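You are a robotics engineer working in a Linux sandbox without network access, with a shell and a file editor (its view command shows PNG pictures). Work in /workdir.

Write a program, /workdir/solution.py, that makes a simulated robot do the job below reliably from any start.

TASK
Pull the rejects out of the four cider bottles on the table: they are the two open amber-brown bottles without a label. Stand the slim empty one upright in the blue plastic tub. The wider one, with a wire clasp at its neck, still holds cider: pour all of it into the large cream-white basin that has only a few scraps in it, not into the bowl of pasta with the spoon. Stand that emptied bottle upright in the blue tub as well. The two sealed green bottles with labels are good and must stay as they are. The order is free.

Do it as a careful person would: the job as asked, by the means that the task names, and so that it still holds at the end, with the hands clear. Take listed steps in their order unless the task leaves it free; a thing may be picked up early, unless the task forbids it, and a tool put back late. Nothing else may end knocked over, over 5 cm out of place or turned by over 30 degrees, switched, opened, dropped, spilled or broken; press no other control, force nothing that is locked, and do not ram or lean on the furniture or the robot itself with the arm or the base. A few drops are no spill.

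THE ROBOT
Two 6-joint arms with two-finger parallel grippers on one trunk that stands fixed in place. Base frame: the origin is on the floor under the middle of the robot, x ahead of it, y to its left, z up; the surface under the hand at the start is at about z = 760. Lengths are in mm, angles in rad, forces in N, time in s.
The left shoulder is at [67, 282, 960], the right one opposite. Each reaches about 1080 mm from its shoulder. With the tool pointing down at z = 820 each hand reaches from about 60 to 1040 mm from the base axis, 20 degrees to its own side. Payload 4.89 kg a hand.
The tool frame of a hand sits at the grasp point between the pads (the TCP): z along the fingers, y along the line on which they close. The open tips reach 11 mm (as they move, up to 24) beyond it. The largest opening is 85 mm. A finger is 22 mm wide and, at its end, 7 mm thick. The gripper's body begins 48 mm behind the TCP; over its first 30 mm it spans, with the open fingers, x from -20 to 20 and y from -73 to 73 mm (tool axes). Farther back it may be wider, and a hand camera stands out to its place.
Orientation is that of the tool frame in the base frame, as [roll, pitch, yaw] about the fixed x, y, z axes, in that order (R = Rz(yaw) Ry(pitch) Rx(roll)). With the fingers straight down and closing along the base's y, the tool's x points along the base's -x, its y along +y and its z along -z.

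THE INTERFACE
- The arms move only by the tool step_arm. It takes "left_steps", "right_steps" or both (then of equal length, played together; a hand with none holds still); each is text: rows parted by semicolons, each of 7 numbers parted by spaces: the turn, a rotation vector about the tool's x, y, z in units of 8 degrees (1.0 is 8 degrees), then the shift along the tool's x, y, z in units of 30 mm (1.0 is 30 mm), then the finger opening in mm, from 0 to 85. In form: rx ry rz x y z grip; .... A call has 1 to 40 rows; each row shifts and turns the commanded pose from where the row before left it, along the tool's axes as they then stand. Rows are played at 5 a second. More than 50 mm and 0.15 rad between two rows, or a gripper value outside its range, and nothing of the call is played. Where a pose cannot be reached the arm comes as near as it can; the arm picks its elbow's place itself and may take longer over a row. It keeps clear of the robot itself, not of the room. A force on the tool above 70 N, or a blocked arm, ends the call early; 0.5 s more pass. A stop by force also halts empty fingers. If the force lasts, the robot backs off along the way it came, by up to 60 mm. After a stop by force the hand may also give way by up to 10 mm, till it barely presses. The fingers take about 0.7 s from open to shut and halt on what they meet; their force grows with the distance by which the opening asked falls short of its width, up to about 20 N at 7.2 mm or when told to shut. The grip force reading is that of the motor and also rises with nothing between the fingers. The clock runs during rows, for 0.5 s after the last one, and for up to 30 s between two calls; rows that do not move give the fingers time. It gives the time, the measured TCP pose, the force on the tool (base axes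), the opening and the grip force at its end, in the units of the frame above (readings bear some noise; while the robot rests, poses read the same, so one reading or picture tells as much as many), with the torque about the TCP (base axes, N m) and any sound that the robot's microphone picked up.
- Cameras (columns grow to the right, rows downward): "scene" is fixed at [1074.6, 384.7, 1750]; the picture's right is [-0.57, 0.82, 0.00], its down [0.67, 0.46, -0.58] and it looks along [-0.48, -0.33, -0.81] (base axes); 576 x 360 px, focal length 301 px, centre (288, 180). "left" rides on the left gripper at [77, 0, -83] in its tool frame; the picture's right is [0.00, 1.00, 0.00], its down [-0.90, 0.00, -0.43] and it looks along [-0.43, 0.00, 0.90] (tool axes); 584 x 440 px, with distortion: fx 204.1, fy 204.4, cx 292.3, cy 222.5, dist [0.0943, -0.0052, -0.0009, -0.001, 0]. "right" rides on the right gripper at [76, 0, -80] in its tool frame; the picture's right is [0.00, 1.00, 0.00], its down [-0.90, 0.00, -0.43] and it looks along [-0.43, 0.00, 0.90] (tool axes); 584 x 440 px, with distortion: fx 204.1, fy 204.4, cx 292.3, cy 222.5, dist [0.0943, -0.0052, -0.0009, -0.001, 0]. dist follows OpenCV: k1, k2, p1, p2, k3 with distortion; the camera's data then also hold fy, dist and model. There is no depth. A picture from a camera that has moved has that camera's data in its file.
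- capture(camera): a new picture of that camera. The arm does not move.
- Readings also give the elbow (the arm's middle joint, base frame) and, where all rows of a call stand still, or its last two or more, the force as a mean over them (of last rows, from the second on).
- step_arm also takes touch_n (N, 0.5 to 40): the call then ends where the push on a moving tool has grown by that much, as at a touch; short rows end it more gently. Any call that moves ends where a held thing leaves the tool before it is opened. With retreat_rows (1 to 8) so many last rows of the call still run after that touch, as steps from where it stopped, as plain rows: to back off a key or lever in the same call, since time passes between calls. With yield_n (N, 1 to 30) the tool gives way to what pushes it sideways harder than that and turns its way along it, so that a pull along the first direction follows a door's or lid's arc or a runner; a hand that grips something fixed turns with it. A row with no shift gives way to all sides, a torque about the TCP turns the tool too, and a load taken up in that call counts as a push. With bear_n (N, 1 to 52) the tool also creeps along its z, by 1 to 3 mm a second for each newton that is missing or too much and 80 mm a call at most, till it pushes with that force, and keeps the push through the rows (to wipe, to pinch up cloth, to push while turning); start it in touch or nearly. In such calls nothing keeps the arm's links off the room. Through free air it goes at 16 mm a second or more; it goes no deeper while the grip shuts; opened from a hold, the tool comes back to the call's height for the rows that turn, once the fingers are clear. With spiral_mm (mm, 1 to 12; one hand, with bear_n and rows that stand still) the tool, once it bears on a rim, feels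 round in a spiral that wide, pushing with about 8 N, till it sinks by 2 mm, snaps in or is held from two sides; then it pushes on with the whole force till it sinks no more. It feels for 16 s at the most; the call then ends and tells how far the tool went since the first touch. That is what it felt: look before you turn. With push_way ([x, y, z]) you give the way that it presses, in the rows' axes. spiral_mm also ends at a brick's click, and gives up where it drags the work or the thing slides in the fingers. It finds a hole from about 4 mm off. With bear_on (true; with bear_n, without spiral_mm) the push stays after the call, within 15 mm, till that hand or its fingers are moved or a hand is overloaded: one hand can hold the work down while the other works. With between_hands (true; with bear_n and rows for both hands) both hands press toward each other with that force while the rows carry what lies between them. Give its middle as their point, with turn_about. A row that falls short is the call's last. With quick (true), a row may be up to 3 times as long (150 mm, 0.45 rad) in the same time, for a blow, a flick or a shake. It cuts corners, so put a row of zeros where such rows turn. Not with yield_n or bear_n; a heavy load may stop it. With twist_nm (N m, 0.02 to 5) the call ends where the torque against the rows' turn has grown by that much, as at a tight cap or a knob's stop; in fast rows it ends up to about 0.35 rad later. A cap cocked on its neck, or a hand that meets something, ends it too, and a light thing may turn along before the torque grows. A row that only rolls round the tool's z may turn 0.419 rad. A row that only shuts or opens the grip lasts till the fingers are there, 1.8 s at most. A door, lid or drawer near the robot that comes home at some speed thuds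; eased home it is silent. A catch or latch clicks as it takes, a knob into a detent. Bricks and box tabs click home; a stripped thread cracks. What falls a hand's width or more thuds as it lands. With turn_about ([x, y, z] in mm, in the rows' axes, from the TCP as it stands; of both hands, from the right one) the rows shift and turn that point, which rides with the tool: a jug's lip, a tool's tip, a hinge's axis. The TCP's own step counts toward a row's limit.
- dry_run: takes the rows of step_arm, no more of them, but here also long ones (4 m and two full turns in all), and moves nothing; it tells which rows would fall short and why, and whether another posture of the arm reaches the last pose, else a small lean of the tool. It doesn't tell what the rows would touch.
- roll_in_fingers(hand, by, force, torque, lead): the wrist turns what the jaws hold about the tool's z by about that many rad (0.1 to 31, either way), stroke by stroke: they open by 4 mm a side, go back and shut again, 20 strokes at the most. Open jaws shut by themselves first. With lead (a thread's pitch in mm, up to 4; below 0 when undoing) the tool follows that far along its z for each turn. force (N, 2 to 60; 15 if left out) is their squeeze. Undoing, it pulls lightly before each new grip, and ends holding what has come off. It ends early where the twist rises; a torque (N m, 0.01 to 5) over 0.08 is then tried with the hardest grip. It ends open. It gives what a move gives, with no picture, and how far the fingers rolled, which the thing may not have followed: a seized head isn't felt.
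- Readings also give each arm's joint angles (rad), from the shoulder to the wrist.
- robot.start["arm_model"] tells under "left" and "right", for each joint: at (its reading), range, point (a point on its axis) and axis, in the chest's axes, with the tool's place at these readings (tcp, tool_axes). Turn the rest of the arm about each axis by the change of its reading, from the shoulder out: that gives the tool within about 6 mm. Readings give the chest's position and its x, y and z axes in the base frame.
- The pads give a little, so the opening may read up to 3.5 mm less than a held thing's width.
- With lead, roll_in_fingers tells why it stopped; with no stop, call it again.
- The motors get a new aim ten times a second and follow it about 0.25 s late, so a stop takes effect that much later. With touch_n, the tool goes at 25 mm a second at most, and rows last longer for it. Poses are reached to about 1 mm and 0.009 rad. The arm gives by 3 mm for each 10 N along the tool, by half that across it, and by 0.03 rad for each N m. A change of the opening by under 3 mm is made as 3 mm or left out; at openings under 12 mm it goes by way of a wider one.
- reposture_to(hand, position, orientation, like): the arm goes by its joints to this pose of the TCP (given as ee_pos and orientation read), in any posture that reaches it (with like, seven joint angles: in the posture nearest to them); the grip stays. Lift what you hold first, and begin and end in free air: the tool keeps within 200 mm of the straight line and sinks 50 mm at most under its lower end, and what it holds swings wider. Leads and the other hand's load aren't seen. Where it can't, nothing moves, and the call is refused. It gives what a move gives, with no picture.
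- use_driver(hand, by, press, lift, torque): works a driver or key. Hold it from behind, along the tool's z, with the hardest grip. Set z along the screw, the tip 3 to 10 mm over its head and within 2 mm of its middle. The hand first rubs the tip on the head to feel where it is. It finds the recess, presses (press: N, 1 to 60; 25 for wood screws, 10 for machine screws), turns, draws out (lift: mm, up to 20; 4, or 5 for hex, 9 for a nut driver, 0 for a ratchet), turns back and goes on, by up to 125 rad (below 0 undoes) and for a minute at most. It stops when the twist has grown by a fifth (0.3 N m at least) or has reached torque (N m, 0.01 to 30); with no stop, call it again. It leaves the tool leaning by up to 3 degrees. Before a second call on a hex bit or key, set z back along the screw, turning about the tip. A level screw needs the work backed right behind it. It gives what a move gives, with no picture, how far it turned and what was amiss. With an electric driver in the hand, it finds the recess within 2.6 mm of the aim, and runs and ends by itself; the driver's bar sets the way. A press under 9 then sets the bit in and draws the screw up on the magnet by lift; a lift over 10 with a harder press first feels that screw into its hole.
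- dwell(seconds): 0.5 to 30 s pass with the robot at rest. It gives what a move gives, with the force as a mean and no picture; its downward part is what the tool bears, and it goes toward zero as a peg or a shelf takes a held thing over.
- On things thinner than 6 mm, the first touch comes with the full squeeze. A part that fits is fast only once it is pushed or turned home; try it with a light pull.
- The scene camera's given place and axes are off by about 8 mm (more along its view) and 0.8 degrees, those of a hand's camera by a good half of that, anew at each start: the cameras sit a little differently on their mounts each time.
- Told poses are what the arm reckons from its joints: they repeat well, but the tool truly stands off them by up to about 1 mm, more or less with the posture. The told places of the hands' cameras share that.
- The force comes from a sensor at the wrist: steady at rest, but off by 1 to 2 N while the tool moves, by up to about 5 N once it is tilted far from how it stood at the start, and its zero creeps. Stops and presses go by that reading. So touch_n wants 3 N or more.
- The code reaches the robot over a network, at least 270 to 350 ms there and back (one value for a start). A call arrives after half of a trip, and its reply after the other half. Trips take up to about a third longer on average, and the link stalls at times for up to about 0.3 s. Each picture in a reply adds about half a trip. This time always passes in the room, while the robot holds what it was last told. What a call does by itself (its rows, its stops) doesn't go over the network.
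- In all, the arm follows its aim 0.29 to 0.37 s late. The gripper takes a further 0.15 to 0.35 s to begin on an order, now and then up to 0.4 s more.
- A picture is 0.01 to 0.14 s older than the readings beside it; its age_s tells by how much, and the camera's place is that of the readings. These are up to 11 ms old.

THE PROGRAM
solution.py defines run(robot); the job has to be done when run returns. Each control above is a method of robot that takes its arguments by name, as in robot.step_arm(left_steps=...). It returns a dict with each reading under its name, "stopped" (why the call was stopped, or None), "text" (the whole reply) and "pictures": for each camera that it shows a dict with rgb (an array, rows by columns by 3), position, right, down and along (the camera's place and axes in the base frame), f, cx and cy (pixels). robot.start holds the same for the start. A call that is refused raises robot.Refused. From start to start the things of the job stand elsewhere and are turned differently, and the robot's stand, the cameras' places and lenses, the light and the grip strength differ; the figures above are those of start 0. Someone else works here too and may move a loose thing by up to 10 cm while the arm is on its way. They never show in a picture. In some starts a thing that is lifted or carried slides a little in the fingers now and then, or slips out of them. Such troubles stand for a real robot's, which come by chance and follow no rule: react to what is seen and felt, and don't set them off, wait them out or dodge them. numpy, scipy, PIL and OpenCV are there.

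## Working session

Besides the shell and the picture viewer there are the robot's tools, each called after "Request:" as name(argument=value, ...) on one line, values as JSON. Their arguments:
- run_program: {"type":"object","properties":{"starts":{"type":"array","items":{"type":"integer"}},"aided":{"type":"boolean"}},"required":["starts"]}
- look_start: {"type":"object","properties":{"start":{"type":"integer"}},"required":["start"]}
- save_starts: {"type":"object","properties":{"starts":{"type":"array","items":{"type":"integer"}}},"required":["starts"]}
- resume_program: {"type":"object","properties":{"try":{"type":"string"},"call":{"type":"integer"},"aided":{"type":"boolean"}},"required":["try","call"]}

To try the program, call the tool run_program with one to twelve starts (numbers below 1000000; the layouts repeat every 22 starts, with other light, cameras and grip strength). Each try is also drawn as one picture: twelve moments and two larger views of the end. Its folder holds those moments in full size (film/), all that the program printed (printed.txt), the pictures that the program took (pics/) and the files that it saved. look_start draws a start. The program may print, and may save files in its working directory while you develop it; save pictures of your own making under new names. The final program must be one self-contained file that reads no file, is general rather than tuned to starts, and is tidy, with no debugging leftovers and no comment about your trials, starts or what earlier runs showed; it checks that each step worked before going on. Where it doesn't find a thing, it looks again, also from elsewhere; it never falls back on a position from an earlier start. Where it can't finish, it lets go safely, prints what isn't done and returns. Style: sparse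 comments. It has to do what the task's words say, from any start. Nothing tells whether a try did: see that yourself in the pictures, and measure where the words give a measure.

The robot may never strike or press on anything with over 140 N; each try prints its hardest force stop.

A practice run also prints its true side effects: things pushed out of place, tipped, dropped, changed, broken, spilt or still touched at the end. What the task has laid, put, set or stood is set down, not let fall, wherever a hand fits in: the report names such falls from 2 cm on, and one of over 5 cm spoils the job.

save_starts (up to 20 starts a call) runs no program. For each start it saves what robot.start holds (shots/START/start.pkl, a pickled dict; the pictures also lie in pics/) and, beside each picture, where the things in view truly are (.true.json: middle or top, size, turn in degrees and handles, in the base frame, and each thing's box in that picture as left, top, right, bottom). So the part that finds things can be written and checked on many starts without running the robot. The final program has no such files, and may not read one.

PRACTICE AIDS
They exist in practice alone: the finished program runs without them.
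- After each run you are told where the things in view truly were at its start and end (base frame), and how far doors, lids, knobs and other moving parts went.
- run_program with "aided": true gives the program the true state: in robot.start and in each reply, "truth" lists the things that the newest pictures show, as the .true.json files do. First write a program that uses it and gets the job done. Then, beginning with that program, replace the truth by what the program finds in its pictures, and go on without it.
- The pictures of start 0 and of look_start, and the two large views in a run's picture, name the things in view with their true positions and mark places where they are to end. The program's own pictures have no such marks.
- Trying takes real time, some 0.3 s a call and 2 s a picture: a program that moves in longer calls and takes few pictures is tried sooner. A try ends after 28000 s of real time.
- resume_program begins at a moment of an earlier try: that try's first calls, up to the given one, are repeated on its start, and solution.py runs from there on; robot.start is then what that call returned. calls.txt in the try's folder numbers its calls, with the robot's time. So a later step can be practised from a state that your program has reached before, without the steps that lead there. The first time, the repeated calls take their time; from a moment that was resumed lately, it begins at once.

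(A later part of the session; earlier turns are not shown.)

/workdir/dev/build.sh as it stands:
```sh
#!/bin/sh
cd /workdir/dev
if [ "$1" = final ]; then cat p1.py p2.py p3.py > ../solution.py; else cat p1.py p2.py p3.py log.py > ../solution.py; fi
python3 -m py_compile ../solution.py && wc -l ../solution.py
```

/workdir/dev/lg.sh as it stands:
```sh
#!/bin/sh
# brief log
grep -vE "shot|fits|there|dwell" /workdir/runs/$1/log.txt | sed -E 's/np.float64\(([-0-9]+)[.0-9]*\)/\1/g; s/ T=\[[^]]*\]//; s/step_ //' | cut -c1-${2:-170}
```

Request:
run_program(starts=[58,16,13,8,4,44], aided=true)

```text
start 58: the program ran to its end; ended at 430 s after 179 calls; force stops 0; side effects: none; picture: runs/029_start58/film.png
truly, at the start (base frame, mm): empty bottle middle [890.0, -59.0, 879.0], turned 142.0 degrees; washing up bowl middle [590.0, 9.0, 807.0], turned 95.0 degrees; table cider bottle middle [1055.0, 408.0, 885.0], turned 74.0 degrees; pomace basin middle [599.0, -398.0, 811.0], turned -31.0 degrees; cider bottle middle [880.0, 119.0, 908.0], turned 11.0 degrees; cider bottle middle [920.0, -200.0, 908.0], turned -90.0 degrees
truly, at the end (base frame, mm): empty bottle middle [588.0, 64.0, 885.0], turned 133.0 degrees; washing up bowl middle [591.0, 12.0, 807.0], turned 95.0 degrees; table cider bottle middle [590.0, -41.0, 891.0], turned 79.0 degrees; pomace basin middle [599.0, -398.0, 811.0], turned -31.0 degrees; cider bottle middle [880.0, 119.0, 908.0], turned 11.0 degrees; cider bottle middle [920.0, -200.0, 908.0], turned -90.0 degrees; table cider bottle wire bail middle [590.0, -41.0, 1019.0], turned to 0.0 degrees (shut 0.0, open 105.0); check place mat middle [636.0, 83.0, 761.0], its own corners [[489.0, 313.0, 762.0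], [491.0, -129.0, 762.0], [777.0, -140.0, 763.0], [775.0, 302.0, 762.0]], 100% lying open
truly, parts that move: table cider bottle wire bail turns from 0 (shut) to 105 (open) degrees: 0 at the start, 0 to 0.1 on the way, 0 at the end
Trying again: the wide bottle slid in the fingers
Trying again: the wide bottle slid in the fingers
Trying again: the wide bottle slid in the fingers
Done.
real 1495

start 16: the program ran to its end; ended at 304 s after 112 calls; force stops 0; side effects: none; picture: runs/029_start16/film.png
truly, at the start (base frame, mm): empty bottle middle [915.0, -51.0, 879.0], turned 164.0 degrees; washing up bowl middle [620.0, 10.0, 807.0], turned 168.0 degrees; table cider bottle middle [1077.0, 398.0, 885.0], turned -152.0 degrees; pomace basin middle [637.0, -447.0, 811.0], turned -176.0 degrees; cider bottle middle [867.0, 132.0, 908.0], turned 91.0 degrees; cider bottle middle [920.0, -200.0, 908.0], turned -90.0 degrees; table fork middle [591.0, 288.0, 768.0], turned -85.0 degrees; check place mat middle [636.0, 84.0, 762.0], its own corners [[489.0, 312.0, 762.0], [493.0, -130.0, 762.0], [778.0, -135.0, 763.0], [775.0, 301.0, 762.0]], 100% lying open
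truly, at the end (base frame, mm): empty bottle middle [572.0, 20.0, 885.0], turned 165.0 degrees; washing up bowl middle [622.0, 9.0, 807.0], turned 168.0 degrees; table cider bottle middle [665.0, 0.0, 891.0], turned -178.0 degrees; pomace basin middle [637.0, -447.0, 811.0], turned -176.0 degrees; cider bottle middle [867.0, 132.0, 908.0], turned 91.0 degrees; cider bottle middle [920.0, -200.0, 908.0], turned -90.0 degrees; table cider bottle wire bail middle [665.0, 0.0, 1019.0], turned to 0.0 degrees (shut 0.0, open 105.0); check place mat middle [636.0, 84.0, 762.0], its own corners [[489.0, 312.0, 762.0], [493.0, -130.0, 762.0], [778.0, -136.0, 763.0], [775.0, 301.0, 762.0]], 100% lying open
truly, parts that move: table cider bottle wire bail turns from 0 (shut) to 105 (open) degrees: 0 at the start, 0 to 0 on the way, 0 at the end
Trying again: the wide bottle slid in the fingers
Done.
real 1258

start 13: the program ran to its end; ended at 283 s after 111 calls; force stops 0; side effects: none; picture: runs/029_start13/film.png
truly, at the start (base frame, mm): empty bottle middle [879.0, -1.0, 879.0], turned -174.0 degrees; washing up bowl middle [648.0, 79.0, 807.0], turned -78.0 degrees; table cider bottle middle [1106.0, 463.0, 885.0], turned -162.0 degrees; pomace basin middle [659.0, -246.0, 811.0], turned 5.0 degrees; cider bottle middle [928.0, 108.0, 908.0], turned -10.0 degrees; cider bottle middle [900.0, -120.0, 908.0], turned -171.0 degrees; table fork middle [641.0, 338.0, 768.0], turned -85.0 degrees; check place mat middle [686.0, 133.0, 761.0], its own corners [[539.0, 363.0, 762.0], [541.0, -79.0, 762.0], [827.0, -89.0, 763.0], [825.0, 353.0, 762.0]], 100% lying open
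truly, at the end (base frame, mm): empty bottle middle [637.0, 128.0, 885.0], turned -168.0 degrees; washing up bowl middle [649.0, 76.0, 807.0], turned -78.0 degrees; table cider bottle middle [658.0, 30.0, 891.0], turned 162.0 degrees; pomace basin middle [659.0, -246.0, 811.0], turned 5.0 degrees; cider bottle middle [928.0, 108.0, 908.0], turned -10.0 degrees; cider bottle middle [900.0, -120.0, 908.0], turned -171.0 degrees; table cider bottle wire bail middle [659.0, 29.0, 1019.0], turned to 0.0 degrees (shut 0.0, open 105.0)
truly, parts that move: table cider bottle wire bail turns from 0 (shut) to 105 (open) degrees: 0 at the start, 0 to 0.1 on the way, 0 at the end
Trying again: the wide bottle slid in the fingers
Done.
real 1052

start 8: the program ran to its end; ended at 288 s after 112 calls; force stops 0; side effects: none; picture: runs/029_start8/film.png
truly, at the start (base frame, mm): empty bottle middle [900.0, 19.0, 879.0], turned 60.0 degrees; washing up bowl middle [654.0, -27.0, 808.0], turned -95.0 degrees; table cider bottle middle [1090.0, 460.0, 885.0], turned 136.0 degrees; pomace basin middle [620.0, -344.0, 811.0], turned -176.0 degrees; cider bottle middle [862.0, 177.0, 908.0], turned -23.0 degrees; cider bottle middle [860.0, -100.0, 908.0], turned 30.0 degrees
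truly, at the end (base frame, mm): empty bottle middle [652.0, -73.0, 887.0], turned 86.0 degrees; washing up bowl middle [654.0, -28.0, 808.0], turned -94.0 degrees; table cider bottle middle [657.0, 24.0, 891.0], turned 100.0 degrees; pomace basin middle [620.0, -344.0, 811.0], turned -176.0 degrees; cider bottle middle [862.0, 177.0, 908.0], turned -23.0 degrees; cider bottle middle [860.0, -100.0, 908.0], turned 30.0 degrees; table cider bottle wire bail middle [657.0, 24.0, 1019.0], turned to 0.0 degrees (shut 0.0, open 105.0)
truly, parts that move: table cider bottle wire bail turns from 0 (shut) to 105 (open) degrees: 0 at the start, 0 to 0 on the way, 0 at the end
Trying again: the wide bottle slid in the fingers
Done.
real 1162

start 4: the program ran to its end; ended at 394 s after 171 calls; force stops 0; side effects: none; picture: runs/029_start4/film.png
truly, at the start (base frame, mm): empty bottle middle [876.0, 83.0, 879.0], turned 53.0 degrees; washing up bowl middle [609.0, 152.0, 808.0], turned -179.0 degrees; table cider bottle middle [944.0, 338.0, 885.0], turned -90.0 degrees; pomace basin middle [620.0, -246.0, 811.0], turned -80.0 degrees; cider bottle middle [899.0, 226.0, 908.0], turned -114.0 degrees; cider bottle middle [920.0, -100.0, 908.0], turned -90.0 degrees; table fork middle [591.0, 388.0, 768.0], turned -85.0 degrees
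truly, at the end (base frame, mm): empty bottle middle [567.0, 148.0, 885.0], turned 83.0 degrees; washing up bowl middle [618.0, 150.0, 807.0], turned -178.0 degrees; table cider bottle middle [666.0, 151.0, 891.0], turned -60.0 degrees; pomace basin middle [620.0, -246.0, 811.0], turned -80.0 degrees; cider bottle middle [899.0, 226.0, 908.0], turned -114.0 degrees; cider bottle middle [920.0, -100.0, 908.0], turned -90.0 degrees; table cider bottle wire bail middle [667.0, 151.0, 1019.0], turned to 0.0 degrees (shut 0.0, open 105.0)
truly, parts that move: table cider bottle wire bail turns from 0 (shut) to 105 (open) degrees: 0 at the start, 0 to 0 on the way, 0 at the end
Trying again: the wide bottle is not in the fingers
Trying again: the wide bottle slid in the fingers
Trying again: the slim bottle slid in the fingers
Done.
real 1381

start 44: the program ran to its end; ended at 226 s after 79 calls; force stops 0; side effects: none; picture: runs/029_start44/film.png
truly, at the start (base frame, mm): empty bottle middle [913.0, 71.0, 879.0], turned 111.0 degrees; washing up bowl middle [619.0, 110.0, 807.0], turned 61.0 degrees; table cider bottle middle [944.0, 338.0, 885.0], turned -90.0 degrees; pomace basin middle [588.0, -270.0, 811.0], turned 177.0 degrees; cider bottle middle [847.0, 201.0, 908.0], turned 77.0 degrees; cider bottle middle [846.0, -48.0, 908.0], turned 114.0 degrees; table cider bottle wire bail middle [944.0, 338.0, 1013.0], turned to 0.0 degrees (shut 0.0, open 105.0); table fork middle [591.0, 388.0, 768.0], turned -85.0 degrees; check place mat middle [636.0, 183.0, 761.0], its own corners [[489.0, 413.0, 762.0], [491.0, -29.0, 762.0], [777.0, -40.0, 763.0], [775.0, 402.0, 762.0]], 100% lying open
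truly, at the end (base frame, mm): empty bottle middle [639.0, 154.0, 885.0], turned 90.0 degrees; washing up bowl middle [617.0, 105.0, 807.0], turned 62.0 degrees; table cider bottle middle [591.0, 61.0, 891.0], turned -131.0 degrees; pomace basin middle [588.0, -270.0, 811.0], turned 177.0 degrees; cider bottle middle [847.0, 201.0, 908.0], turned 77.0 degrees; cider bottle middle [846.0, -48.0, 908.0], turned 114.0 degrees; table cider bottle wire bail middle [591.0, 62.0, 1019.0], turned to 0.0 degrees (shut 0.0, open 105.0)
truly, parts that move: table cider bottle wire bail turns from 0 (shut) to 105 (open) degrees: 0 at the start, 0 to 0 on the way, 0 at the end
Done.
real 1017
```

```bash
cd /workdir; sh dev/build.sh final; for s in 58 4; do echo == $s; sh dev/lg.sh 029_start$s 190 | grep -vE "travel|first_look|repos|things " | cut -c1-170; done
```

```text
1115 ../solution.py
== 58
      TRUE slim [890.0, -59.0, 879.0] yaw 142.0 tilt 0
      TRUE tub [590.0, 9.0, 807.0] yaw 95.0 tilt 0
      TRUE wide [1055.0, 408.0, 885.0] yaw 74.0 tilt 0
      TRUE basin [599.0, -398.0, 811.0] yaw -31.0 tilt 0
#14 t=59.1 close_in<g l p=[972.0, 407.0, 983.1] F=[-1.1, 1.1, -0.6] w=85.2 0.2  
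#18 t=62.8 close_in<g l p=[1056.9, 407.7, 961.3] F=[-1.2, 0.6, -1.3] w=85.2 0.1  
#22 t=65.6 close_in<g l p=[1057.0, 408.1, 966.7] F=[-1.1, 0.9, -1.6] w=85.2 0.1  
#23 t=70.8 close_in<g l p=[1056.4, 408.7, 882.2] F=[-1.4, 0.8, -0.9] w=85.2 0.1  
   grip Grip(hand='left', kind='wide', yaw=-0, pitch=15.0, height=122.0) [1061.2  407.7  760. ]
#24 t=72.7 close_in<pick l p=[1056.2, 408.6, 896.2] F=[-1.2, 1.2, -2.0] w=85.2 0.1  
#25 t=75.1 set_fingers<pick l p=[1056.2, 408.8, 896.4] F=[-1.2, 2.7, -1.4] w=77.2 22.5  
#26 t=78.3 pick<handle l p=[1057.0, 407.9, 995.9] F=[-1.1, 1.1, -8.4] w=76.5 22.8  
      TRUE wide held off [-39.   0.   9.] tilt off 0
   slide wide 37.0
#28 t=84.4 set_down<pick l p=[1055.9, 408.0, 922.9] F=[-0.7, 1.1, -7.8] w=76.5 22.4  
#29 t=86.8 set_down<pick l p=[1056.5, 407.1, 921.8] F=[-0.9, 1.1, -8.0] w=76.5 23.0  
#30 t=88.6 set_fingers<set_down l p=[1056.8, 407.3, 923.3] F=[-1.1, 0.9, -1.4] w=85.2 0.0  
      TRUE wide [1055.0, 405.0, 885.0] yaw 72.0 tilt 0
#31 t=91.0 set_down<pick l p=[1056.0, 407.1, 958.1] F=[-1.0, 0.6, -1.6] w=85.2 0.1  
#32 t=92.4 set_down<pick l p=[1056.3, 407.5, 996.2] F=[-1.2, 1.0, -2.0] w=85.2 0.1  
Trying again: the wide bottle slid in the fingers
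#33 t=93.8 set_fingers<recover l p=[1056.3, 407.2, 996.6] F=[-1.3, 1.0, -2.2] w=85.2 0.1  
#34 t=95.6 recover l p=[1055.8, 407.1, 1030.5] F=[-1.0, 0.7, -2.0] w=85.2 0.1  
#48 t=121.8 close_in<g l p=[977.3, 405.2, 982.5] F=[-1.3, 0.5, -1.1] w=85.2 0.1  
#52 t=125.4 close_in<g l p=[1058.0, 404.7, 961.9] F=[-1.6, 0.8, -1.4] w=85.2 0.0  
#56 t=128.3 close_in<g l p=[1058.3, 405.5, 968.1] F=[-1.4, 0.6, -1.6] w=85.2 0.1  
#57 t=133.5 close_in<g l p=[1058.7, 405.9, 881.6] F=[-1.2, 0.6, -1.1] w=85.2 0.1  
   grip Grip(hand='left', kind='wide', yaw=-0, pitch=10.0, height=122.0) [1063.4  404.7  760. ]
#58 t=136.0 set_fingers<pick l p=[1058.7, 406.1, 881.7] F=[-1.3, 0.6, -0.7] w=76.0 22.6  
      TRUE wide [1056.0, 405.0, 885.0] yaw 72.0 tilt 0
#59 t=139.2 pick<handle l p=[1058.4, 404.8, 981.2] F=[-1.2, 0.8, -8.5] w=76.0 22.3  
      TRUE wide held off [-18.   0.   0.] tilt off 0
   slide wide 17.0
#61 t=146.3 set_down<pick l p=[1058.1, 405.5, 902.9] F=[-1.1, 0.9, -8.2] w=76.0 22.7  
#62 t=148.7 set_down<pick l p=[1058.6, 404.8, 902.5] F=[-1.4, 0.4, -8.4] w=76.0 23.0  
#63 t=150.5 set_fingers<set_down l p=[1058.3, 404.2, 902.9] F=[-1.4, 1.0, -1.3] w=85.2 0.1  
      TRUE wide [1054.0, 403.0, 885.0] yaw 72.0 tilt 0
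#64 t=152.9 set_down<pick l p=[1058.7, 404.8, 937.7] F=[-1.0, 0.5, -2.1] w=85.2 0.1  
#65 t=154.5 set_down<pick l p=[1058.3, 404.7, 981.7] F=[-1.0, 0.4, -1.9] w=85.2 0.0  
Trying again: the wide bottle slid in the fingers
#66 t=155.9 set_fingers<recover l p=[1058.3, 404.7, 981.7] F=[-1.0, 0.8, -2.0] w=85.2 0.1  
#67 t=158.9 recover l p=[1057.1, 404.2, 1084.7] F=[-1.2, 0.8, -1.9] w=85.2 0.2  
#81 t=184.6 close_in<g l p=[972.0, 400.9, 983.0] F=[-1.3, 1.0, -0.9] w=85.2 0.0  
#85 t=188.2 close_in<g l p=[1056.3, 402.9, 961.5] F=[-1.4, 0.7, -1.4] w=85.2 0.1  
#89 t=191.0 close_in<g l p=[1056.2, 403.4, 967.2] F=[-1.2, 0.9, -1.8] w=85.2 0.0  
#90 t=196.2 close_in<g l p=[1056.8, 403.2, 882.0] F=[-1.3, 0.8, -1.2] w=85.2 0.0  
   grip Grip(hand='left', kind='wide', yaw=-1, pitch=15.0, height=122.0) [1061.2  403.   760. ]
#91 t=198.7 set_fingers<pick l p=[1056.9, 403.4, 881.9] F=[-1.1, 0.8, -1.2] w=76.0 22.8  
      TRUE wide [1055.0, 403.0, 885.0] yaw 71.0 tilt 0
#92 t=201.9 pick<handle l p=[1057.4, 403.8, 981.3] F=[-1.4, 0.5, -8.9] w=76.0 22.8  
      TRUE wide held off [-27.   0.   3.] tilt off 0
   slide wide 27.0
#94 t=205.7 set_down<pick l p=[1056.0, 402.6, 959.2] F=[-1.2, 0.7, -9.1] w=76.0 22.7  
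      TRUE wide held off [-30.   0.   3.] tilt off 0
#95 t=210.2 set_down<pick l p=[1056.3, 403.4, 915.2] F=[-1.2, 0.4, -8.1] w=76.0 23.6  
      TRUE wide held off [-30.   0.   6.] tilt off 0
#96 t=212.6 set_down<pick l p=[1056.1, 403.5, 915.1] F=[-1.1, 0.7, -8.6] w=76.0 22.4  
      TRUE wide held off [-30.   0.   3.] tilt off 0
#97 t=214.4 set_fingers<set_down l p=[1056.1, 402.9, 916.0] F=[-0.8, 0.4, -1.3] w=85.2 0.1  
      TRUE wide [1054.0, 402.0, 885.0] yaw 71.0 tilt 0
#98 t=216.8 set_down<pick l p=[1056.0, 403.2, 950.3] F=[-1.2, 0.5, -2.0] w=85.2 0.1  
#99 t=218.2 set_down<pick l p=[1055.7, 403.0, 981.3] F=[-1.2, 0.3, -1.4] w=85.2 0.0  
Trying again: the wide bottle slid in the fingers
#100 t=219.6 set_fingers<recover l p=[1055.7, 403.0, 981.2] F=[-1.3, 0.4, -1.5] w=85.2 0.1  
#101 t=221.8 recover l p=[1055.4, 402.4, 1039.6] F=[-1.1, 0.4, -1.5] w=85.2 0.0  
#115 t=246.1 close_in<g l p=[818.0, -16.8, 1065.9] F=[-2.0, 0.8, -1.5] w=56.4 0.0  
#119 t=249.7 close_in<g l p=[891.3, -61.8, 1045.8] F=[-1.7, 0.7, -2.0] w=56.4 0.0  
#123 t=252.6 close_in<g l p=[890.1, -61.0, 1051.3] F=[-1.4, 0.9, -1.8] w=56.4 0.0  
#124 t=257.8 close_in<g l p=[890.8, -61.0, 966.0] F=[-1.7, 0.4, -1.5] w=56.4 0.0  
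   grip Grip(hand='left', kind='slim', yaw=-29, pitch=0.0, height=206.0) [893.9 -62.7 760. ]
#125 t=259.8 set_fingers<pick l p=[890.9, -60.8, 966.3] F=[-1.3, 1.3, -0.5] w=26.8 23.2  
      TRUE slim [890.0, -60.0, 879.0] yaw 142.0 tilt 0
#126 t=262.9 pick<handle l p=[890.4, -60.7, 1065.6] F=[-1.6, 0.6, -5.1] w=26.8 22.9  
      TRUE slim held off [ 0.  0. -3.] tilt off 0
      TRUE slim held off [0. 0. 0.] tilt off 0
   slide slim -2.0
      TRUE slim held off [ 0.  0. -3.] tilt off 0
#131 t=281.7 set_down<stand l p=[586.3, 59.7, 975.5] F=[-1.6, 0.3, -4.8] w=26.0 22.6  
      TRUE slim held off [0. 0. 0.] tilt off 0
#132 t=283.7 set_fingers<set_down l p=[586.3, 59.7, 975.6] F=[-1.6, 0.8, -1.9] w=56.4 0.0  
      TRUE slim [586.0, 61.0, 885.0] yaw 134.0 tilt 0
#133 t=286.1 set_down<stand l p=[586.0, 59.7, 1009.8] F=[-1.8, 0.7, -2.4] w=56.4 0.1  
#134 t=288.3 set_down<stand l p=[586.6, 59.3, 1131.7] F=[-1.5, 0.6, -2.3] w=56.4 0.1  
#139 t=315.9 close_in<g l p=[975.1, 403.4, 982.6] F=[-1.5, 0.8, -1.1] w=85.2 0.0  
#143 t=319.7 close_in<g l p=[1056.4, 402.9, 961.5] F=[-1.5, 0.2, -1.4] w=85.2 0.0  
#147 t=322.5 close_in<g l p=[1057.3, 402.1, 967.1] F=[-1.6, 0.1, -1.9] w=85.2 0.1  
#148 t=327.7 close_in<g l p=[1057.2, 401.6, 882.6] F=[-1.7, 0.3, -1.1] w=85.2 0.0  
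   grip Grip(hand='left', kind='wide', yaw=-1, pitch=10.0, height=122.0) [1061.9  401.9  760. ]
#149 t=330.2 set_fingers<pick l p=[1057.0, 401.9, 882.9] F=[-0.3, 2.1, -1.8] w=76.0 23.2  
      TRUE wide [1055.0, 401.0, 885.0] yaw 70.0 tilt 0
#150 t=333.4 pick<handle l p=[1056.9, 401.3, 981.6] F=[-1.6, 0.4, -8.7] w=76.0 22.3  
      TRUE wide held off [ 0.  0. -3.] tilt off 0
   slide wide 0.0
      TRUE wide held off [-6.  0. -3.] tilt off 0
#157 t=356.6 tilt<pour l p=[479.1, -478.6, 1017.8] F=[-1.7, 1.4, -8.7] w=76.0 22.3  
#160 t=366.6 tilt<pour l p=[447.1, -499.0, 959.4] F=[-1.4, 0.8, -8.8] w=76.0 22.5  
#161 t=375.6 tilt<pour l p=[486.0, -474.1, 1016.4] F=[-1.9, 0.7, -7.0] w=76.0 22.1  
      TRUE wide held off [-3.  0. -3.] tilt off 0
#165 t=391.3 tilt<pour l p=[485.8, -388.9, 1058.1] F=[-1.6, 0.6, -7.0] w=76.0 22.6  
      TRUE wide held off [-6.  0. -3.] tilt off 0
   poured 0.8 (-56, 1, 0)
      TRUE wide held off [-6.  0. -3.] tilt off 2
#170 t=413.0 set_down<stand l p=[590.7, -40.9, 895.7] F=[-2.5, 0.5, -6.6] w=76.0 22.9  
      TRUE slim [588.0, 64.0, 885.0] yaw 133.0 tilt 0
      TRUE tub [591.0, 12.0, 807.0] yaw 95.0 tilt 0
      TRUE wide held off [-6.  0. -3.] tilt off 0
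#171 t=414.8 set_fingers<set_down l p=[590.7, -40.8, 895.8] F=[-2.0, 0.3, -1.7] w=85.2 0.1  
      TRUE wide [590.0, -41.0, 891.0] yaw 79.0 tilt 0
#172 t=417.2 set_down<stand l p=[589.9, -40.5, 930.6] F=[-2.2, 0.2, -2.1] w=85.2 0.1  
#173 t=419.4 set_down<stand l p=[591.3, -40.8, 1048.5] F=[-2.1, 0.5, -2.2] w=85.2 0.2  
Done.
real 1495
== 4
      TRUE slim [876.0, 83.0, 879.0] yaw 53.0 tilt 0
      TRUE tub [609.0, 152.0, 808.0] yaw -179.0 tilt 0
      TRUE wide [944.0, 338.0, 885.0] yaw -90.0 tilt 0
      TRUE basin [620.0, -246.0, 811.0] yaw -80.0 tilt 0
#14 t=50.8 close_in<g l p=[877.3, 394.7, 988.5] F=[0.0, 1.0, 0.6] w=85.2 0.1  
#18 t=54.5 close_in<g l p=[941.5, 339.2, 967.8] F=[0.1, 0.5, 0.6] w=85.2 0.0  
#22 t=57.5 close_in<g l p=[941.5, 339.5, 974.0] F=[0.3, 0.9, 0.1] w=85.2 0.0  
#23 t=62.7 close_in<g l p=[941.6, 340.7, 888.0] F=[0.4, 0.9, 0.8] w=85.2 0.1  
   grip Grip(hand='left', kind='wide', yaw=-41, pitch=20.0, height=128.0) [944.8 336.3 760. ]
#24 t=64.7 set_fingers<pick l p=[941.5, 340.6, 888.1] F=[0.0, 0.8, 1.0] w=79.7 20.4  
#25 t=67.4 pick<handle l p=[941.3, 339.8, 956.2] F=[0.9, 0.0, 2.4] w=49.9 15.6 stopped in row 8 (left hand): the held thing left the tool; the commanded p 
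      TRUE wide held off [-63.   0.  27.] tilt off 0
Trying again: the wide bottle is not in the fingers
#26 t=69.5 set_fingers<recover l p=[941.3, 339.8, 956.2] F=[0.3, 0.6, 0.0] w=84.7 0.1  
      TRUE wide [944.0, 337.0, 885.0] yaw -86.0 tilt 0
#27 t=73.1 recover l p=[942.0, 340.2, 1087.0] F=[0.1, 0.5, -0.1] w=84.7 0.0  
#41 t=98.7 close_in<g l p=[879.7, 393.7, 987.7] F=[0.2, 0.8, 0.6] w=84.7 0.0  
#45 t=102.4 close_in<g l p=[942.3, 338.1, 968.4] F=[-0.2, 1.0, 0.9] w=84.7 0.1  
#49 t=105.3 close_in<g l p=[942.8, 339.3, 974.7] F=[0.2, 0.9, 0.4] w=84.7 0.1  
#50 t=110.5 close_in<g l p=[942.6, 339.5, 888.0] F=[0.2, 0.6, 1.0] w=84.7 0.1  
   grip Grip(hand='left', kind='wide', yaw=-41, pitch=20.0, height=128.0) [945.8 336.1 760. ]
#51 t=113.0 set_fingers<pick l p=[942.5, 339.4, 888.1] F=[0.2, 0.9, 1.3] w=78.7 19.8  
#52 t=116.2 pick<handle l p=[942.2, 339.3, 987.4] F=[0.3, 0.7, -6.9] w=78.0 19.3  
      TRUE wide held off [-27.   0.  12.] tilt off 0
   slide wide 27.0
#54 t=122.2 set_down<pick l p=[942.9, 339.3, 919.3] F=[0.2, 0.3, -6.4] w=78.0 19.8  
#55 t=124.6 set_down<pick l p=[942.5, 339.6, 919.7] F=[0.0, 0.8, -6.4] w=78.0 19.3  
      TRUE wide held off [-27.   0.  15.] tilt off 0
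#56 t=126.5 set_fingers<set_down l p=[941.8, 339.2, 919.9] F=[0.4, 0.4, 0.4] w=85.2 0.1  
      TRUE wide [944.0, 337.0, 885.0] yaw -83.0 tilt 0
#57 t=128.9 set_down<pick l p=[941.7, 339.3, 954.8] F=[0.3, 1.1, 0.1] w=85.2 0.0  
#58 t=130.3 set_down<pick l p=[942.5, 339.9, 987.5] F=[0.2, 0.5, 0.4] w=85.2 0.0  
Trying again: the wide bottle slid in the fingers
#59 t=131.7 set_fingers<recover l p=[942.4, 340.0, 988.0] F=[0.4, 0.5, 0.2] w=85.2 0.1  
#60 t=134.5 recover l p=[941.7, 339.6, 1075.7] F=[0.4, 0.7, 0.5] w=85.2 0.1  
#74 t=158.1 close_in<g l p=[878.4, 392.9, 988.5] F=[0.3, 0.8, 0.6] w=85.2 0.0  
#78 t=161.8 close_in<g l p=[941.1, 337.6, 967.9] F=[0.3, 1.2, 0.1] w=85.2 0.0  
#82 t=164.7 close_in<g l p=[941.8, 338.6, 973.8] F=[0.4, 0.7, 0.3] w=85.2 0.1  
#83 t=169.9 close_in<g l p=[941.8, 339.2, 888.2] F=[0.5, 0.8, 1.0] w=85.2 0.0  
   grip Grip(hand='left', kind='wide', yaw=-41, pitch=20.0, height=128.0) [945.1 335.1 760. ]
#84 t=171.8 set_fingers<pick l p=[941.7, 339.1, 888.4] F=[0.2, 0.6, 1.1] w=78.0 19.5  
#85 t=175.0 pick<handle l p=[942.0, 339.2, 987.6] F=[0.2, 0.6, -6.9] w=77.5 19.7  
      TRUE wide held off [0. 0. 3.] tilt off 0
   slide wide -1.0
#92 t=196.3 tilt<pour l p=[513.4, -337.4, 1023.3] F=[0.6, 1.6, -5.5] w=77.5 19.8  
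#95 t=206.4 tilt<pour l p=[484.9, -360.4, 958.8] F=[0.7, 2.1, -5.5] w=77.5 19.9  
#96 t=215.4 tilt<pour l p=[518.7, -331.5, 1012.0] F=[-0.2, 2.2, -4.1] w=77.5 19.7  
#100 t=231.0 tilt<pour l p=[507.3, -250.8, 1063.3] F=[0.8, 0.6, -4.1] w=77.5 20.1  
   poured 1.3 (-49, 1, 0)
      TRUE wide held off [-3.  0.  3.] tilt off 0
#105 t=264.3 set_down<stand l p=[654.2, 154.6, 898.8] F=[0.2, 0.3, -4.7] w=76.1 20.1  
      TRUE tub [609.0, 153.0, 808.0] yaw -179.0 tilt 0
#106 t=266.1 set_fingers<set_down l p=[654.2, 154.5, 898.9] F=[0.1, 0.2, 0.3] w=85.2 0.2  
      TRUE tub [609.0, 153.0, 807.0] yaw -179.0 tilt 0
      TRUE wide [657.0, 153.0, 891.0] yaw -60.0 tilt 0
#107 t=268.5 set_down<stand l p=[653.6, 154.7, 934.0] F=[-0.2, 0.3, 0.0] w=85.2 0.1  
#108 t=270.8 set_down<stand l p=[654.1, 154.8, 1053.2] F=[0.1, 0.0, -0.2] w=85.2 0.0  
#113 t=281.1 close_in<g l p=[816.6, 145.3, 1066.5] F=[-0.1, 1.6, 1.2] w=56.4 0.1  
#117 t=284.8 close_in<g l p=[874.1, 84.6, 1045.4] F=[-0.3, 1.6, 0.9] w=56.4 0.1  
#121 t=287.8 close_in<g l p=[874.7, 83.9, 1051.7] F=[0.3, 1.5, 0.9] w=56.4 0.2  
#122 t=293.0 close_in<g l p=[873.9, 84.2, 966.1] F=[0.3, 1.4, 1.2] w=56.4 0.1  
   grip Grip(hand='left', kind='slim', yaw=-46, pitch=0.0, height=206.0) [877.1  81.4 760. ]
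#123 t=295.2 set_fingers<pick l p=[874.0, 84.3, 966.2] F=[0.1, 1.7, 1.2] w=25.9 20.0  
#124 t=298.4 pick<handle l p=[874.8, 84.5, 1065.4] F=[-0.1, 1.5, -2.0] w=25.9 20.0  
      TRUE slim held off [-36.   0.   3.] tilt off 0
   slide slim 34.0
#126 t=303.8 set_down<pick l p=[874.1, 83.8, 1006.3] F=[0.1, 1.4, -1.5] w=25.9 19.6  
      TRUE slim held off [-39.   0.   3.] tilt off 0
#127 t=306.3 set_down<pick l p=[874.8, 84.3, 1006.2] F=[-0.2, 1.3, -2.3] w=25.9 19.9  
#128 t=308.3 set_fingers<set_down l p=[874.8, 84.4, 1006.4] F=[0.2, 1.4, 0.3] w=56.4 0.0  
      TRUE slim [875.0, 82.0, 879.0] yaw 57.0 tilt 0
#129 t=310.9 set_down<pick l p=[874.2, 84.8, 1041.4] F=[0.1, 1.3, 0.5] w=56.4 0.0  
#130 t=312.4 set_down<pick l p=[873.9, 84.5, 1065.1] F=[0.2, 1.3, 1.0] w=56.4 0.1  
Trying again: the slim bottle slid in the fingers
#131 t=313.8 set_fingers<recover l p=[874.0, 84.5, 1065.2] F=[0.4, 1.2, 0.8] w=56.4 0.1  
#132 t=315.8 recover l p=[874.3, 84.2, 1110.2] F=[0.1, 1.4, 0.3] w=56.4 0.0  
#146 t=338.8 close_in<g l p=[815.7, 143.1, 1065.4] F=[0.1, 1.7, 1.0] w=56.4 0.1  
#150 t=342.6 close_in<g l p=[873.0, 82.9, 1046.0] F=[-0.1, 1.6, 0.8] w=56.4 0.1  
#154 t=345.4 close_in<g l p=[872.9, 83.3, 1051.8] F=[0.5, 1.4, 0.3] w=56.4 0.0  
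#155 t=350.6 close_in<g l p=[873.0, 83.3, 966.4] F=[0.1, 1.6, 1.2] w=56.4 0.0  
   grip Grip(hand='left', kind='slim', yaw=-46, pitch=0.0, height=206.0) [875.7  80.2 760. ]
#156 t=352.7 set_fingers<pick l p=[873.0, 83.3, 966.4] F=[0.4, 1.9, 1.3] w=25.7 19.2  
      TRUE slim [874.0, 82.0, 879.0] yaw 57.0 tilt 0
#157 t=355.9 pick<handle l p=[872.8, 83.3, 1066.7] F=[0.1, 1.4, -2.2] w=25.7 19.7  
      TRUE slim held off [0. 0. 3.] tilt off 0
   slide slim -2.0
      TRUE slim held off [0. 0. 0.] tilt off 0
      TRUE slim held off [-3.  0.  0.] tilt off 0
#162 t=377.5 set_down<stand l p=[558.4, 152.2, 975.1] F=[0.1, 0.8, -1.8] w=24.7 19.6  
      TRUE slim held off [0. 0. 6.] tilt off 2
      TRUE tub [618.0, 150.0, 807.0] yaw -178.0 tilt 0
      TRUE wide [666.0, 151.0, 891.0] yaw -60.0 tilt 0
#163 t=379.5 set_fingers<set_down l p=[558.2, 152.2, 975.4] F=[-0.2, 1.0, 0.3] w=56.4 0.0  
      TRUE slim [567.0, 148.0, 885.0] yaw 83.0 tilt 0
#164 t=382.0 set_down<stand l p=[557.8, 152.3, 1010.3] F=[0.1, 1.2, -0.4] w=56.4 0.1  
#165 t=384.2 set_down<stand l p=[556.5, 152.7, 1132.9] F=[-0.1, 0.9, -0.1] w=56.4 0.1  
Done.
real 1381
```

```bash
cd /workdir; cp solution.py dev/final_030.py; for i in 1 2 3; do cp dev/p$i.py dev/p${i}_030.py; done; awk 'length>120{print FNR}' solution.py; grep -nE "open\(|pickle|truth|import " solution.py; python3 -m pyflakes solution.py 2>&1 | head; grep -n "#" solution.py
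```

```text
2:from contextlib import suppress
3:from copy import copy
4:from dataclasses import dataclass, replace
5:from itertools import compress, product
7:import cv2
8:import numpy as np
9:from scipy.optimize import minimize
10:from scipy.spatial.distance import cdist
11:from scipy.spatial.transform import Rotation
python3.13: No module named pyflakes
41:# Outlines of the round things as (height, radius), and the spoon's handle as (height, distance from its bowl's axis).
50:# What a held bottle shows the hand's camera: the bright collar of the clasp, or the dark rim of the mouth.
71:# ---------------------------------------------------------------- geometry
119:# ---------------------------------------------------------------- cameras
252:# ---------------------------------------------------------------- finding things
266:        # The dark ring of the mouth tells the distance best.
405:    # The slim outline fits only the slim bottle well, while the wide one covers both.
426:# ---------------------------------------------------------------- the arms and the room around them
579:# ---------------------------------------------------------------- planning the handling
710:# ---------------------------------------------------------------- the job
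738:    # ---- moving
816:    # ---- looking
929:    # ---- handling
965:            # Once the fingers are past the bottle's shoulder, it is the palm that has met it.
1022:            # A touch well above the floor counts only if it is felt there again.
1034:    # ---- the whole of it
1058:            # A basin beyond this arm's reach is left to the other one, which takes the bottle from the tub.
```

Request:
run_program(starts=[68,69,70,71,72,73,74,75,76,77,79,80], aided=false)

```text
start 68: the program ran to its end; ended at 222 s after 78 calls; force stops 0; side effects: none; picture: runs/030_start68/film.png
truly, at the start (base frame, mm): empty bottle middle [901.0, -7.0, 879.0], turned -18.0 degrees; washing up bowl middle [709.0, 103.0, 807.0], turned 79.0 degrees; table cider bottle middle [994.0, 338.0, 885.0], turned -90.0 degrees; pomace basin middle [631.0, -304.0, 811.0], turned 8.0 degrees; cider bottle middle [919.0, 164.0, 908.0], turned -35.0 degrees; cider bottle middle [970.0, -100.0, 908.0], turned -90.0 degrees
truly, at the end (base frame, mm): empty bottle middle [721.0, 152.0, 885.0], turned 3.0 degrees; washing up bowl middle [710.0, 100.0, 807.0], turned 79.0 degrees; table cider bottle middle [700.0, 51.0, 891.0], turned -121.0 degrees; pomace basin middle [631.0, -304.0, 811.0], turned 8.0 degrees; cider bottle middle [919.0, 164.0, 908.0], turned -35.0 degrees; cider bottle middle [970.0, -100.0, 908.0], turned -90.0 degrees; table cider bottle wire bail middle [700.0, 51.0, 1019.0], turned to 0.0 degrees (shut 0.0, open 105.0)
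truly, parts that move: table cider bottle wire bail turns from 0 (shut) to 105 (open) degrees: 0 at the start, 0 to 0 on the way, 0 at the end
Done.

start 69: the program ran to its end; ended at 217 s after 78 calls; force stops 0; side effects: none; picture: runs/030_start69/film.png
truly, at the start (base frame, mm): empty bottle middle [866.0, -36.0, 879.0], turned -171.0 degrees; washing up bowl middle [594.0, 58.0, 807.0], turned 83.0 degrees; table cider bottle middle [944.0, 288.0, 885.0], turned -90.0 degrees; pomace basin middle [603.0, -283.0, 811.0], turned 171.0 degrees; cider bottle middle [884.0, 141.0, 908.0], turned 59.0 degrees; cider bottle middle [920.0, -150.0, 908.0], turned -90.0 degrees; table fork middle [591.0, 338.0, 768.0], turned -85.0 degrees; check place mat middle [636.0, 133.0, 761.0], its own corners [[489.0, 363.0, 762.0], [491.0, -80.0, 762.0], [777.0, -90.0, 763.0], [775.0, 352.0, 762.0]], 100% lying open; table cider bottle wire bail middle [944.0, 288.0, 1013.0], turned to 0.0 degrees (shut 0.0, open 105.0); side plate middle [614.0, 458.0, 770.0], turned 123.0 degrees; serving spoon middle [860.0, 376.0, 825.0], turned 6.0 degrees; table cider bottle stopper middle [830.0, 280.0, 771.0], turned -90.0 degrees
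truly, at the end (base frame, mm): empty bottle middle [601.0, 109.0, 885.0], turned -172.0 degrees; washing up bowl middle [593.0, 52.0, 807.0], turned 83.0 degrees; table cider bottle middle [590.0, 3.0, 891.0], turned -125.0 degrees; pomace basin middle [603.0, -283.0, 811.0], turned 171.0 degrees; cider bottle middle [884.0, 141.0, 908.0], turned 59.0 degrees; cider bottle middle [920.0, -150.0, 908.0], turned -90.0 degrees; table cider bottle wire bail middle [590.0, 3.0, 1019.0], turned to 0.0 degrees (shut 0.0, open 105.0)
truly, parts that move: table cider bottle wire bail turns from 0 (shut) to 105 (open) degrees: 0 at the start, 0 to 0 on the way, 0 at the end
Done.

start 70: the program ran to its end; ended at 285 s after 113 calls; force stops 0; side effects: none; picture: runs/030_start70/film.png
truly, at the start (base frame, mm): empty bottle middle [876.0, 83.0, 879.0], turned 53.0 degrees; washing up bowl middle [609.0, 152.0, 808.0], turned -179.0 degrees; table cider bottle middle [944.0, 338.0, 885.0], turned -90.0 degrees; pomace basin middle [620.0, -246.0, 811.0], turned -80.0 degrees; cider bottle middle [899.0, 226.0, 908.0], turned -114.0 degrees; cider bottle middle [920.0, -100.0, 908.0], turned -90.0 degrees; table fork middle [591.0, 388.0, 768.0], turned -85.0 degrees; check place mat middle [636.0, 183.0, 762.0], its own corners [[489.0, 413.0, 762.0], [491.0, -29.0, 762.0], [777.0, -39.0, 763.0], [775.0, 403.0, 762.0]], 100% lying open
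truly, at the end (base frame, mm): empty bottle middle [558.0, 152.0, 885.0], turned 84.0 degrees; washing up bowl middle [622.0, 151.0, 807.0], turned -179.0 degrees; table cider bottle middle [677.0, 151.0, 891.0], turned -60.0 degrees; pomace basin middle [620.0, -246.0, 811.0], turned -80.0 degrees; cider bottle middle [899.0, 226.0, 908.0], turned -114.0 degrees; cider bottle middle [920.0, -100.0, 908.0], turned -90.0 degrees; table cider bottle wire bail middle [677.0, 151.0, 1019.0], turned to 0.0 degrees (shut 0.0, open 105.0)
truly, parts that move: table cider bottle wire bail turns from 0 (shut) to 105 (open) degrees: 0 at the start, 0 to 0 on the way, 0 at the end
Trying again: the wide bottle slid in the fingers
Done.

start 71: the program ran to its end; ended at 216 s after 78 calls; force stops 0; side effects: none; picture: runs/030_start71/film.png
truly, at the start (base frame, mm): empty bottle middle [875.0, -48.0, 879.0], turned 99.0 degrees; washing up bowl middle [588.0, 91.0, 807.0], turned 66.0 degrees; table cider bottle middle [944.0, 288.0, 885.0], turned -90.0 degrees; pomace basin middle [624.0, -353.0, 811.0], turned 179.0 degrees; cider bottle middle [851.0, 174.0, 908.0], turned -107.0 degrees; cider bottle middle [920.0, -150.0, 908.0], turned -90.0 degrees
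truly, at the end (base frame, mm): empty bottle middle [608.0, 136.0, 885.0], turned 99.0 degrees; washing up bowl middle [588.0, 87.0, 807.0], turned 67.0 degrees; table cider bottle middle [572.0, 41.0, 891.0], turned -124.0 degrees; pomace basin middle [624.0, -353.0, 811.0], turned 179.0 degrees; cider bottle middle [851.0, 174.0, 908.0], turned -107.0 degrees; cider bottle middle [920.0, -150.0, 908.0], turned -90.0 degrees; table cider bottle wire bail middle [573.0, 41.0, 1019.0], turned to 0.0 degrees (shut 0.0, open 105.0)
truly, parts that move: table cider bottle wire bail turns from 0 (shut) to 105 (open) degrees: 0 at the start, 0 to 0 on the way, 0 at the end
Done.

start 72: the program ran to its end; ended at 228 s after 78 calls; force stops 0; side effects: none; picture: runs/030_start72/film.png
truly, at the start (base frame, mm): empty bottle middle [853.0, -177.0, 879.0], turned -98.0 degrees; washing up bowl middle [616.0, 81.0, 807.0], turned -10.0 degrees; table cider bottle middle [944.0, 238.0, 885.0], turned -90.0 degrees; pomace basin middle [626.0, -338.0, 811.0], turned 12.0 degrees; cider bottle middle [890.0, 60.0, 908.0], turned 133.0 degrees; cider bottle middle [951.0, -155.0, 908.0], turned 168.0 degrees; table fork middle [591.0, 288.0, 768.0], turned -85.0 degrees; check place mat middle [636.0, 83.0, 761.0], its own corners [[489.0, 312.0, 762.0], [491.0, -129.0, 762.0], [777.0, -140.0, 763.0], [775.0, 302.0, 762.0]], 100% lying open; side plate middle [614.0, 408.0, 770.0], turned 123.0 degrees
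truly, at the end (base frame, mm): empty bottle middle [566.0, 91.0, 885.0], turned -95.0 degrees; washing up bowl middle [622.0, 80.0, 807.0], turned -10.0 degrees; table cider bottle middle [671.0, 70.0, 891.0], turned -120.0 degrees; pomace basin middle [626.0, -338.0, 811.0], turned 12.0 degrees; cider bottle middle [890.0, 60.0, 908.0], turned 133.0 degrees; cider bottle middle [951.0, -155.0, 908.0], turned 168.0 degrees; table cider bottle wire bail middle [671.0, 71.0, 1019.0], turned to 0.0 degrees (shut 0.0, open 105.0); check place mat middle [636.0, 83.0, 761.0], its own corners [[489.0, 312.0, 762.0], [491.0, -129.0, 762.0], [777.0, -140.0, 763.0], [775.0, 302.0, 762.0]], 100% lying open
truly, parts that move: table cider bottle wire bail turns from 0 (shut) to 105 (open) degrees: 0 at the start, 0 to 0 on the way, 0 at the end
Done.

start 73: the program ran to its end; ended at 222 s after 78 calls; force stops 0; side effects: none; picture: runs/030_start73/film.png
truly, at the start (base frame, mm): empty bottle middle [875.0, 91.0, 879.0], turned -96.0 degrees; washing up bowl middle [629.0, 118.0, 807.0], turned 85.0 degrees; table cider bottle middle [944.0, 338.0, 885.0], turned -90.0 degrees; pomace basin middle [610.0, -210.0, 811.0], turned -90.0 degrees; cider bottle middle [838.0, 225.0, 908.0], turned 75.0 degrees; cider bottle middle [949.0, -63.0, 908.0], turned 164.0 degrees; table fork middle [591.0, 388.0, 768.0], turned -85.0 degrees
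truly, at the end (base frame, mm): empty bottle middle [631.0, 169.0, 885.0], turned -97.0 degrees; washing up bowl middle [630.0, 114.0, 807.0], turned 85.0 degrees; table cider bottle middle [623.0, 67.0, 891.0], turned -127.0 degrees; pomace basin middle [610.0, -210.0, 811.0], turned -90.0 degrees; cider bottle middle [838.0, 225.0, 908.0], turned 75.0 degrees; cider bottle middle [949.0, -63.0, 908.0], turned 164.0 degrees; table cider bottle wire bail middle [623.0, 67.0, 1019.0], turned to 0.0 degrees (shut 0.0, open 105.0)
truly, parts that move: table cider bottle wire bail turns from 0 (shut) to 105 (open) degrees: 0 at the start, 0 to 0 on the way, 0 at the end
Done.

start 74: the program ran to its end; ended at 230 s after 78 calls; force stops 0; side effects: none; picture: runs/030_start74/film.png
truly, at the start (base frame, mm): empty bottle middle [900.0, 19.0, 879.0], turned 60.0 degrees; washing up bowl middle [654.0, -27.0, 808.0], turned -95.0 degrees; table cider bottle middle [1090.0, 460.0, 885.0], turned 136.0 degrees; pomace basin middle [620.0, -344.0, 811.0], turned -176.0 degrees; cider bottle middle [862.0, 177.0, 908.0], turned -23.0 degrees; cider bottle middle [860.0, -100.0, 908.0], turned 30.0 degrees; check place mat middle [635.0, 133.0, 762.0], its own corners [[489.0, 363.0, 762.0], [494.0, -79.0, 762.0], [767.0, -91.0, 763.0], [776.0, 351.0, 762.0]], 100% lying open; table fork middle [591.0, 338.0, 768.0], turned -85.0 degrees
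truly, at the end (base frame, mm): empty bottle middle [651.0, -73.0, 887.0], turned 85.0 degrees; washing up bowl middle [654.0, -28.0, 808.0], turned -95.0 degrees; table cider bottle middle [655.0, 27.0, 891.0], turned 103.0 degrees; pomace basin middle [620.0, -344.0, 811.0], turned -176.0 degrees; cider bottle middle [862.0, 177.0, 908.0], turned -23.0 degrees; cider bottle middle [860.0, -100.0, 908.0], turned 30.0 degrees; table cider bottle wire bail middle [655.0, 28.0, 1019.0], turned to 0.0 degrees (shut 0.0, open 105.0)
truly, parts that move: table cider bottle wire bail turns from 0 (shut) to 105 (open) degrees: 0 at the start, 0 to 0 on the way, 0 at the end
Done.

start 75: the program ran to its end; ended at 220 s after 78 calls; force stops 0; side effects: none; picture: runs/030_start75/film.png
truly, at the start (base frame, mm): empty bottle middle [860.0, -20.0, 879.0], turned -90.0 degrees; washing up bowl middle [631.0, 79.0, 807.0], turned 83.0 degrees; table cider bottle middle [944.0, 288.0, 885.0], turned -90.0 degrees; pomace basin middle [590.0, -259.0, 811.0], turned -98.0 degrees; cider bottle middle [845.0, 76.0, 908.0], turned -160.0 degrees; cider bottle middle [873.0, -103.0, 908.0], turned -87.0 degrees
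truly, at the end (base frame, mm): empty bottle middle [622.0, 32.0, 885.0], turned -94.0 degrees; washing up bowl middle [632.0, 85.0, 807.0], turned 83.0 degrees; table cider bottle middle [635.0, 136.0, 891.0], turned -114.0 degrees; pomace basin middle [590.0, -259.0, 811.0], turned -98.0 degrees; cider bottle middle [845.0, 76.0, 908.0], turned -160.0 degrees; cider bottle middle [873.0, -103.0, 908.0], turned -87.0 degrees; table cider bottle wire bail middle [635.0, 136.0, 1019.0], turned to 0.0 degrees (shut 0.0, open 105.0)
truly, parts that move: table cider bottle wire bail turns from 0 (shut) to 105 (open) degrees: 0 at the start, 0 to 0 on the way, 0 at the end
Done.

start 76: the program ran to its end; ended at 257 s after 81 calls; force stops 0; side effects: none; picture: runs/030_start76/film.png
truly, at the start (base frame, mm): empty bottle middle [833.0, 33.0, 879.0], turned -11.0 degrees; washing up bowl middle [613.0, 137.0, 808.0], turned -5.0 degrees; table cider bottle middle [1072.0, 450.0, 885.0], turned -92.0 degrees; pomace basin middle [639.0, -323.0, 811.0], turned -14.0 degrees; cider bottle middle [910.0, 120.0, 908.0], turned -90.0 degrees; cider bottle middle [859.0, -109.0, 908.0], turned -174.0 degrees
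truly, at the end (base frame, mm): empty bottle middle [664.0, 125.0, 885.0], turned 50.0 degrees; washing up bowl middle [609.0, 137.0, 807.0], turned -5.0 degrees; table cider bottle middle [557.0, 141.0, 892.0], turned -106.0 degrees; pomace basin middle [639.0, -323.0, 811.0], turned -14.0 degrees; cider bottle middle [910.0, 120.0, 908.0], turned -90.0 degrees; cider bottle middle [859.0, -109.0, 908.0], turned -174.0 degrees; table cider bottle wire bail middle [558.0, 141.0, 1019.0], turned to 0.0 degrees (shut 0.0, open 105.0)
truly, parts that move: table cider bottle wire bail turns from 0 (shut) to 105 (open) degrees: 0 at the start, 0 to 0 on the way, 0 at the end
Done.

start 77: the program ran to its end; ended at 226 s after 78 calls; force stops 0; side effects: none; picture: runs/030_start77/film.png
truly, at the start (base frame, mm): empty bottle middle [966.0, 32.0, 879.0], turned -174.0 degrees; washing up bowl middle [645.0, 161.0, 808.0], turned -8.0 degrees; table cider bottle middle [994.0, 288.0, 885.0], turned -90.0 degrees; pomace basin middle [679.0, -288.0, 811.0], turned 99.0 degrees; cider bottle middle [948.0, 144.0, 908.0], turned -23.0 degrees; cider bottle middle [979.0, -108.0, 908.0], turned 25.0 degrees; table fork middle [641.0, 338.0, 768.0], turned -85.0 degrees
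truly, at the end (base frame, mm): empty bottle middle [594.0, 167.0, 886.0], turned 166.0 degrees; washing up bowl middle [648.0, 160.0, 807.0], turned -8.0 degrees; table cider bottle middle [700.0, 152.0, 891.0], turned -117.0 degrees; pomace basin middle [679.0, -288.0, 811.0], turned 99.0 degrees; cider bottle middle [948.0, 144.0, 908.0], turned -23.0 degrees; cider bottle middle [979.0, -108.0, 908.0], turned 25.0 degrees; table cider bottle wire bail middle [701.0, 153.0, 1019.0], turned to 0.0 degrees (shut 0.0, open 105.0)
truly, parts that move: table cider bottle wire bail turns from 0 (shut) to 105 (open) degrees: 0 at the start, 0 to 0 on the way, 0 at the end
Done.

start 79: the program ran to its end; ended at 223 s after 78 calls; force stops 0; side effects: none; picture: runs/030_start79/film.png
truly, at the start (base frame, mm): empty bottle middle [879.0, -1.0, 879.0], turned -174.0 degrees; washing up bowl middle [648.0, 79.0, 807.0], turned -78.0 degrees; table cider bottle middle [1106.0, 463.0, 885.0], turned -162.0 degrees; pomace basin middle [659.0, -246.0, 811.0], turned 5.0 degrees; cider bottle middle [928.0, 108.0, 908.0], turned -10.0 degrees; cider bottle middle [900.0, -120.0, 908.0], turned -171.0 degrees; table fork middle [641.0, 338.0, 768.0], turned -85.0 degrees
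truly, at the end (base frame, mm): empty bottle middle [639.0, 126.0, 885.0], turned -154.0 degrees; washing up bowl middle [650.0, 75.0, 807.0], turned -78.0 degrees; table cider bottle middle [658.0, 28.0, 891.0], turned 156.0 degrees; pomace basin middle [659.0, -246.0, 811.0], turned 5.0 degrees; cider bottle middle [928.0, 108.0, 908.0], turned -10.0 degrees; cider bottle middle [900.0, -120.0, 908.0], turned -171.0 degrees; table cider bottle wire bail middle [658.0, 28.0, 1019.0], turned to 0.1 degrees (shut 0.0, open 105.0)
truly, parts that move: table cider bottle wire bail turns from 0 (shut) to 105 (open) degrees: 0 at the start, 0 to 0.1 on the way, 0.1 at the end
Done.

start 80: the program ran to its end; ended at 231 s after 78 calls; force stops 0; side effects: none; picture: runs/030_start80/film.png
truly, at the start (base frame, mm): empty bottle middle [890.0, -59.0, 879.0], turned 142.0 degrees; washing up bowl middle [590.0, 9.0, 807.0], turned 95.0 degrees; table cider bottle middle [1055.0, 408.0, 885.0], turned 74.0 degrees; pomace basin middle [599.0, -398.0, 811.0], turned -31.0 degrees; cider bottle middle [880.0, 119.0, 908.0], turned 11.0 degrees; cider bottle middle [920.0, -200.0, 908.0], turned -90.0 degrees; table fork middle [591.0, 288.0, 768.0], turned -85.0 degrees; check place mat middle [636.0, 83.0, 761.0], its own corners [[489.0, 313.0, 762.0], [491.0, -129.0, 762.0], [777.0, -140.0, 763.0], [775.0, 302.0, 762.0]], 100% lying open
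truly, at the end (base frame, mm): empty bottle middle [584.0, 60.0, 885.0], turned 137.0 degrees; washing up bowl middle [590.0, 5.0, 807.0], turned 95.0 degrees; table cider bottle middle [590.0, -40.0, 891.0], turned 34.0 degrees; pomace basin middle [599.0, -398.0, 811.0], turned -31.0 degrees; cider bottle middle [880.0, 119.0, 908.0], turned 11.0 degrees; cider bottle middle [920.0, -200.0, 908.0], turned -90.0 degrees; table cider bottle wire bail middle [590.0, -40.0, 1019.0], turned to 0.0 degrees (shut 0.0, open 105.0); check place mat middle [636.0, 83.0, 761.0], its own corners [[489.0, 313.0, 762.0], [491.0, -129.0, 762.0], [777.0, -140.0, 763.0], [775.0, 302.0, 762.0]], 100% lying open
truly, parts that move: table cider bottle wire bail turns from 0 (shut) to 105 (open) degrees: 0 at the start, 0 to 0 on the way, 0 at the end
Done.
```

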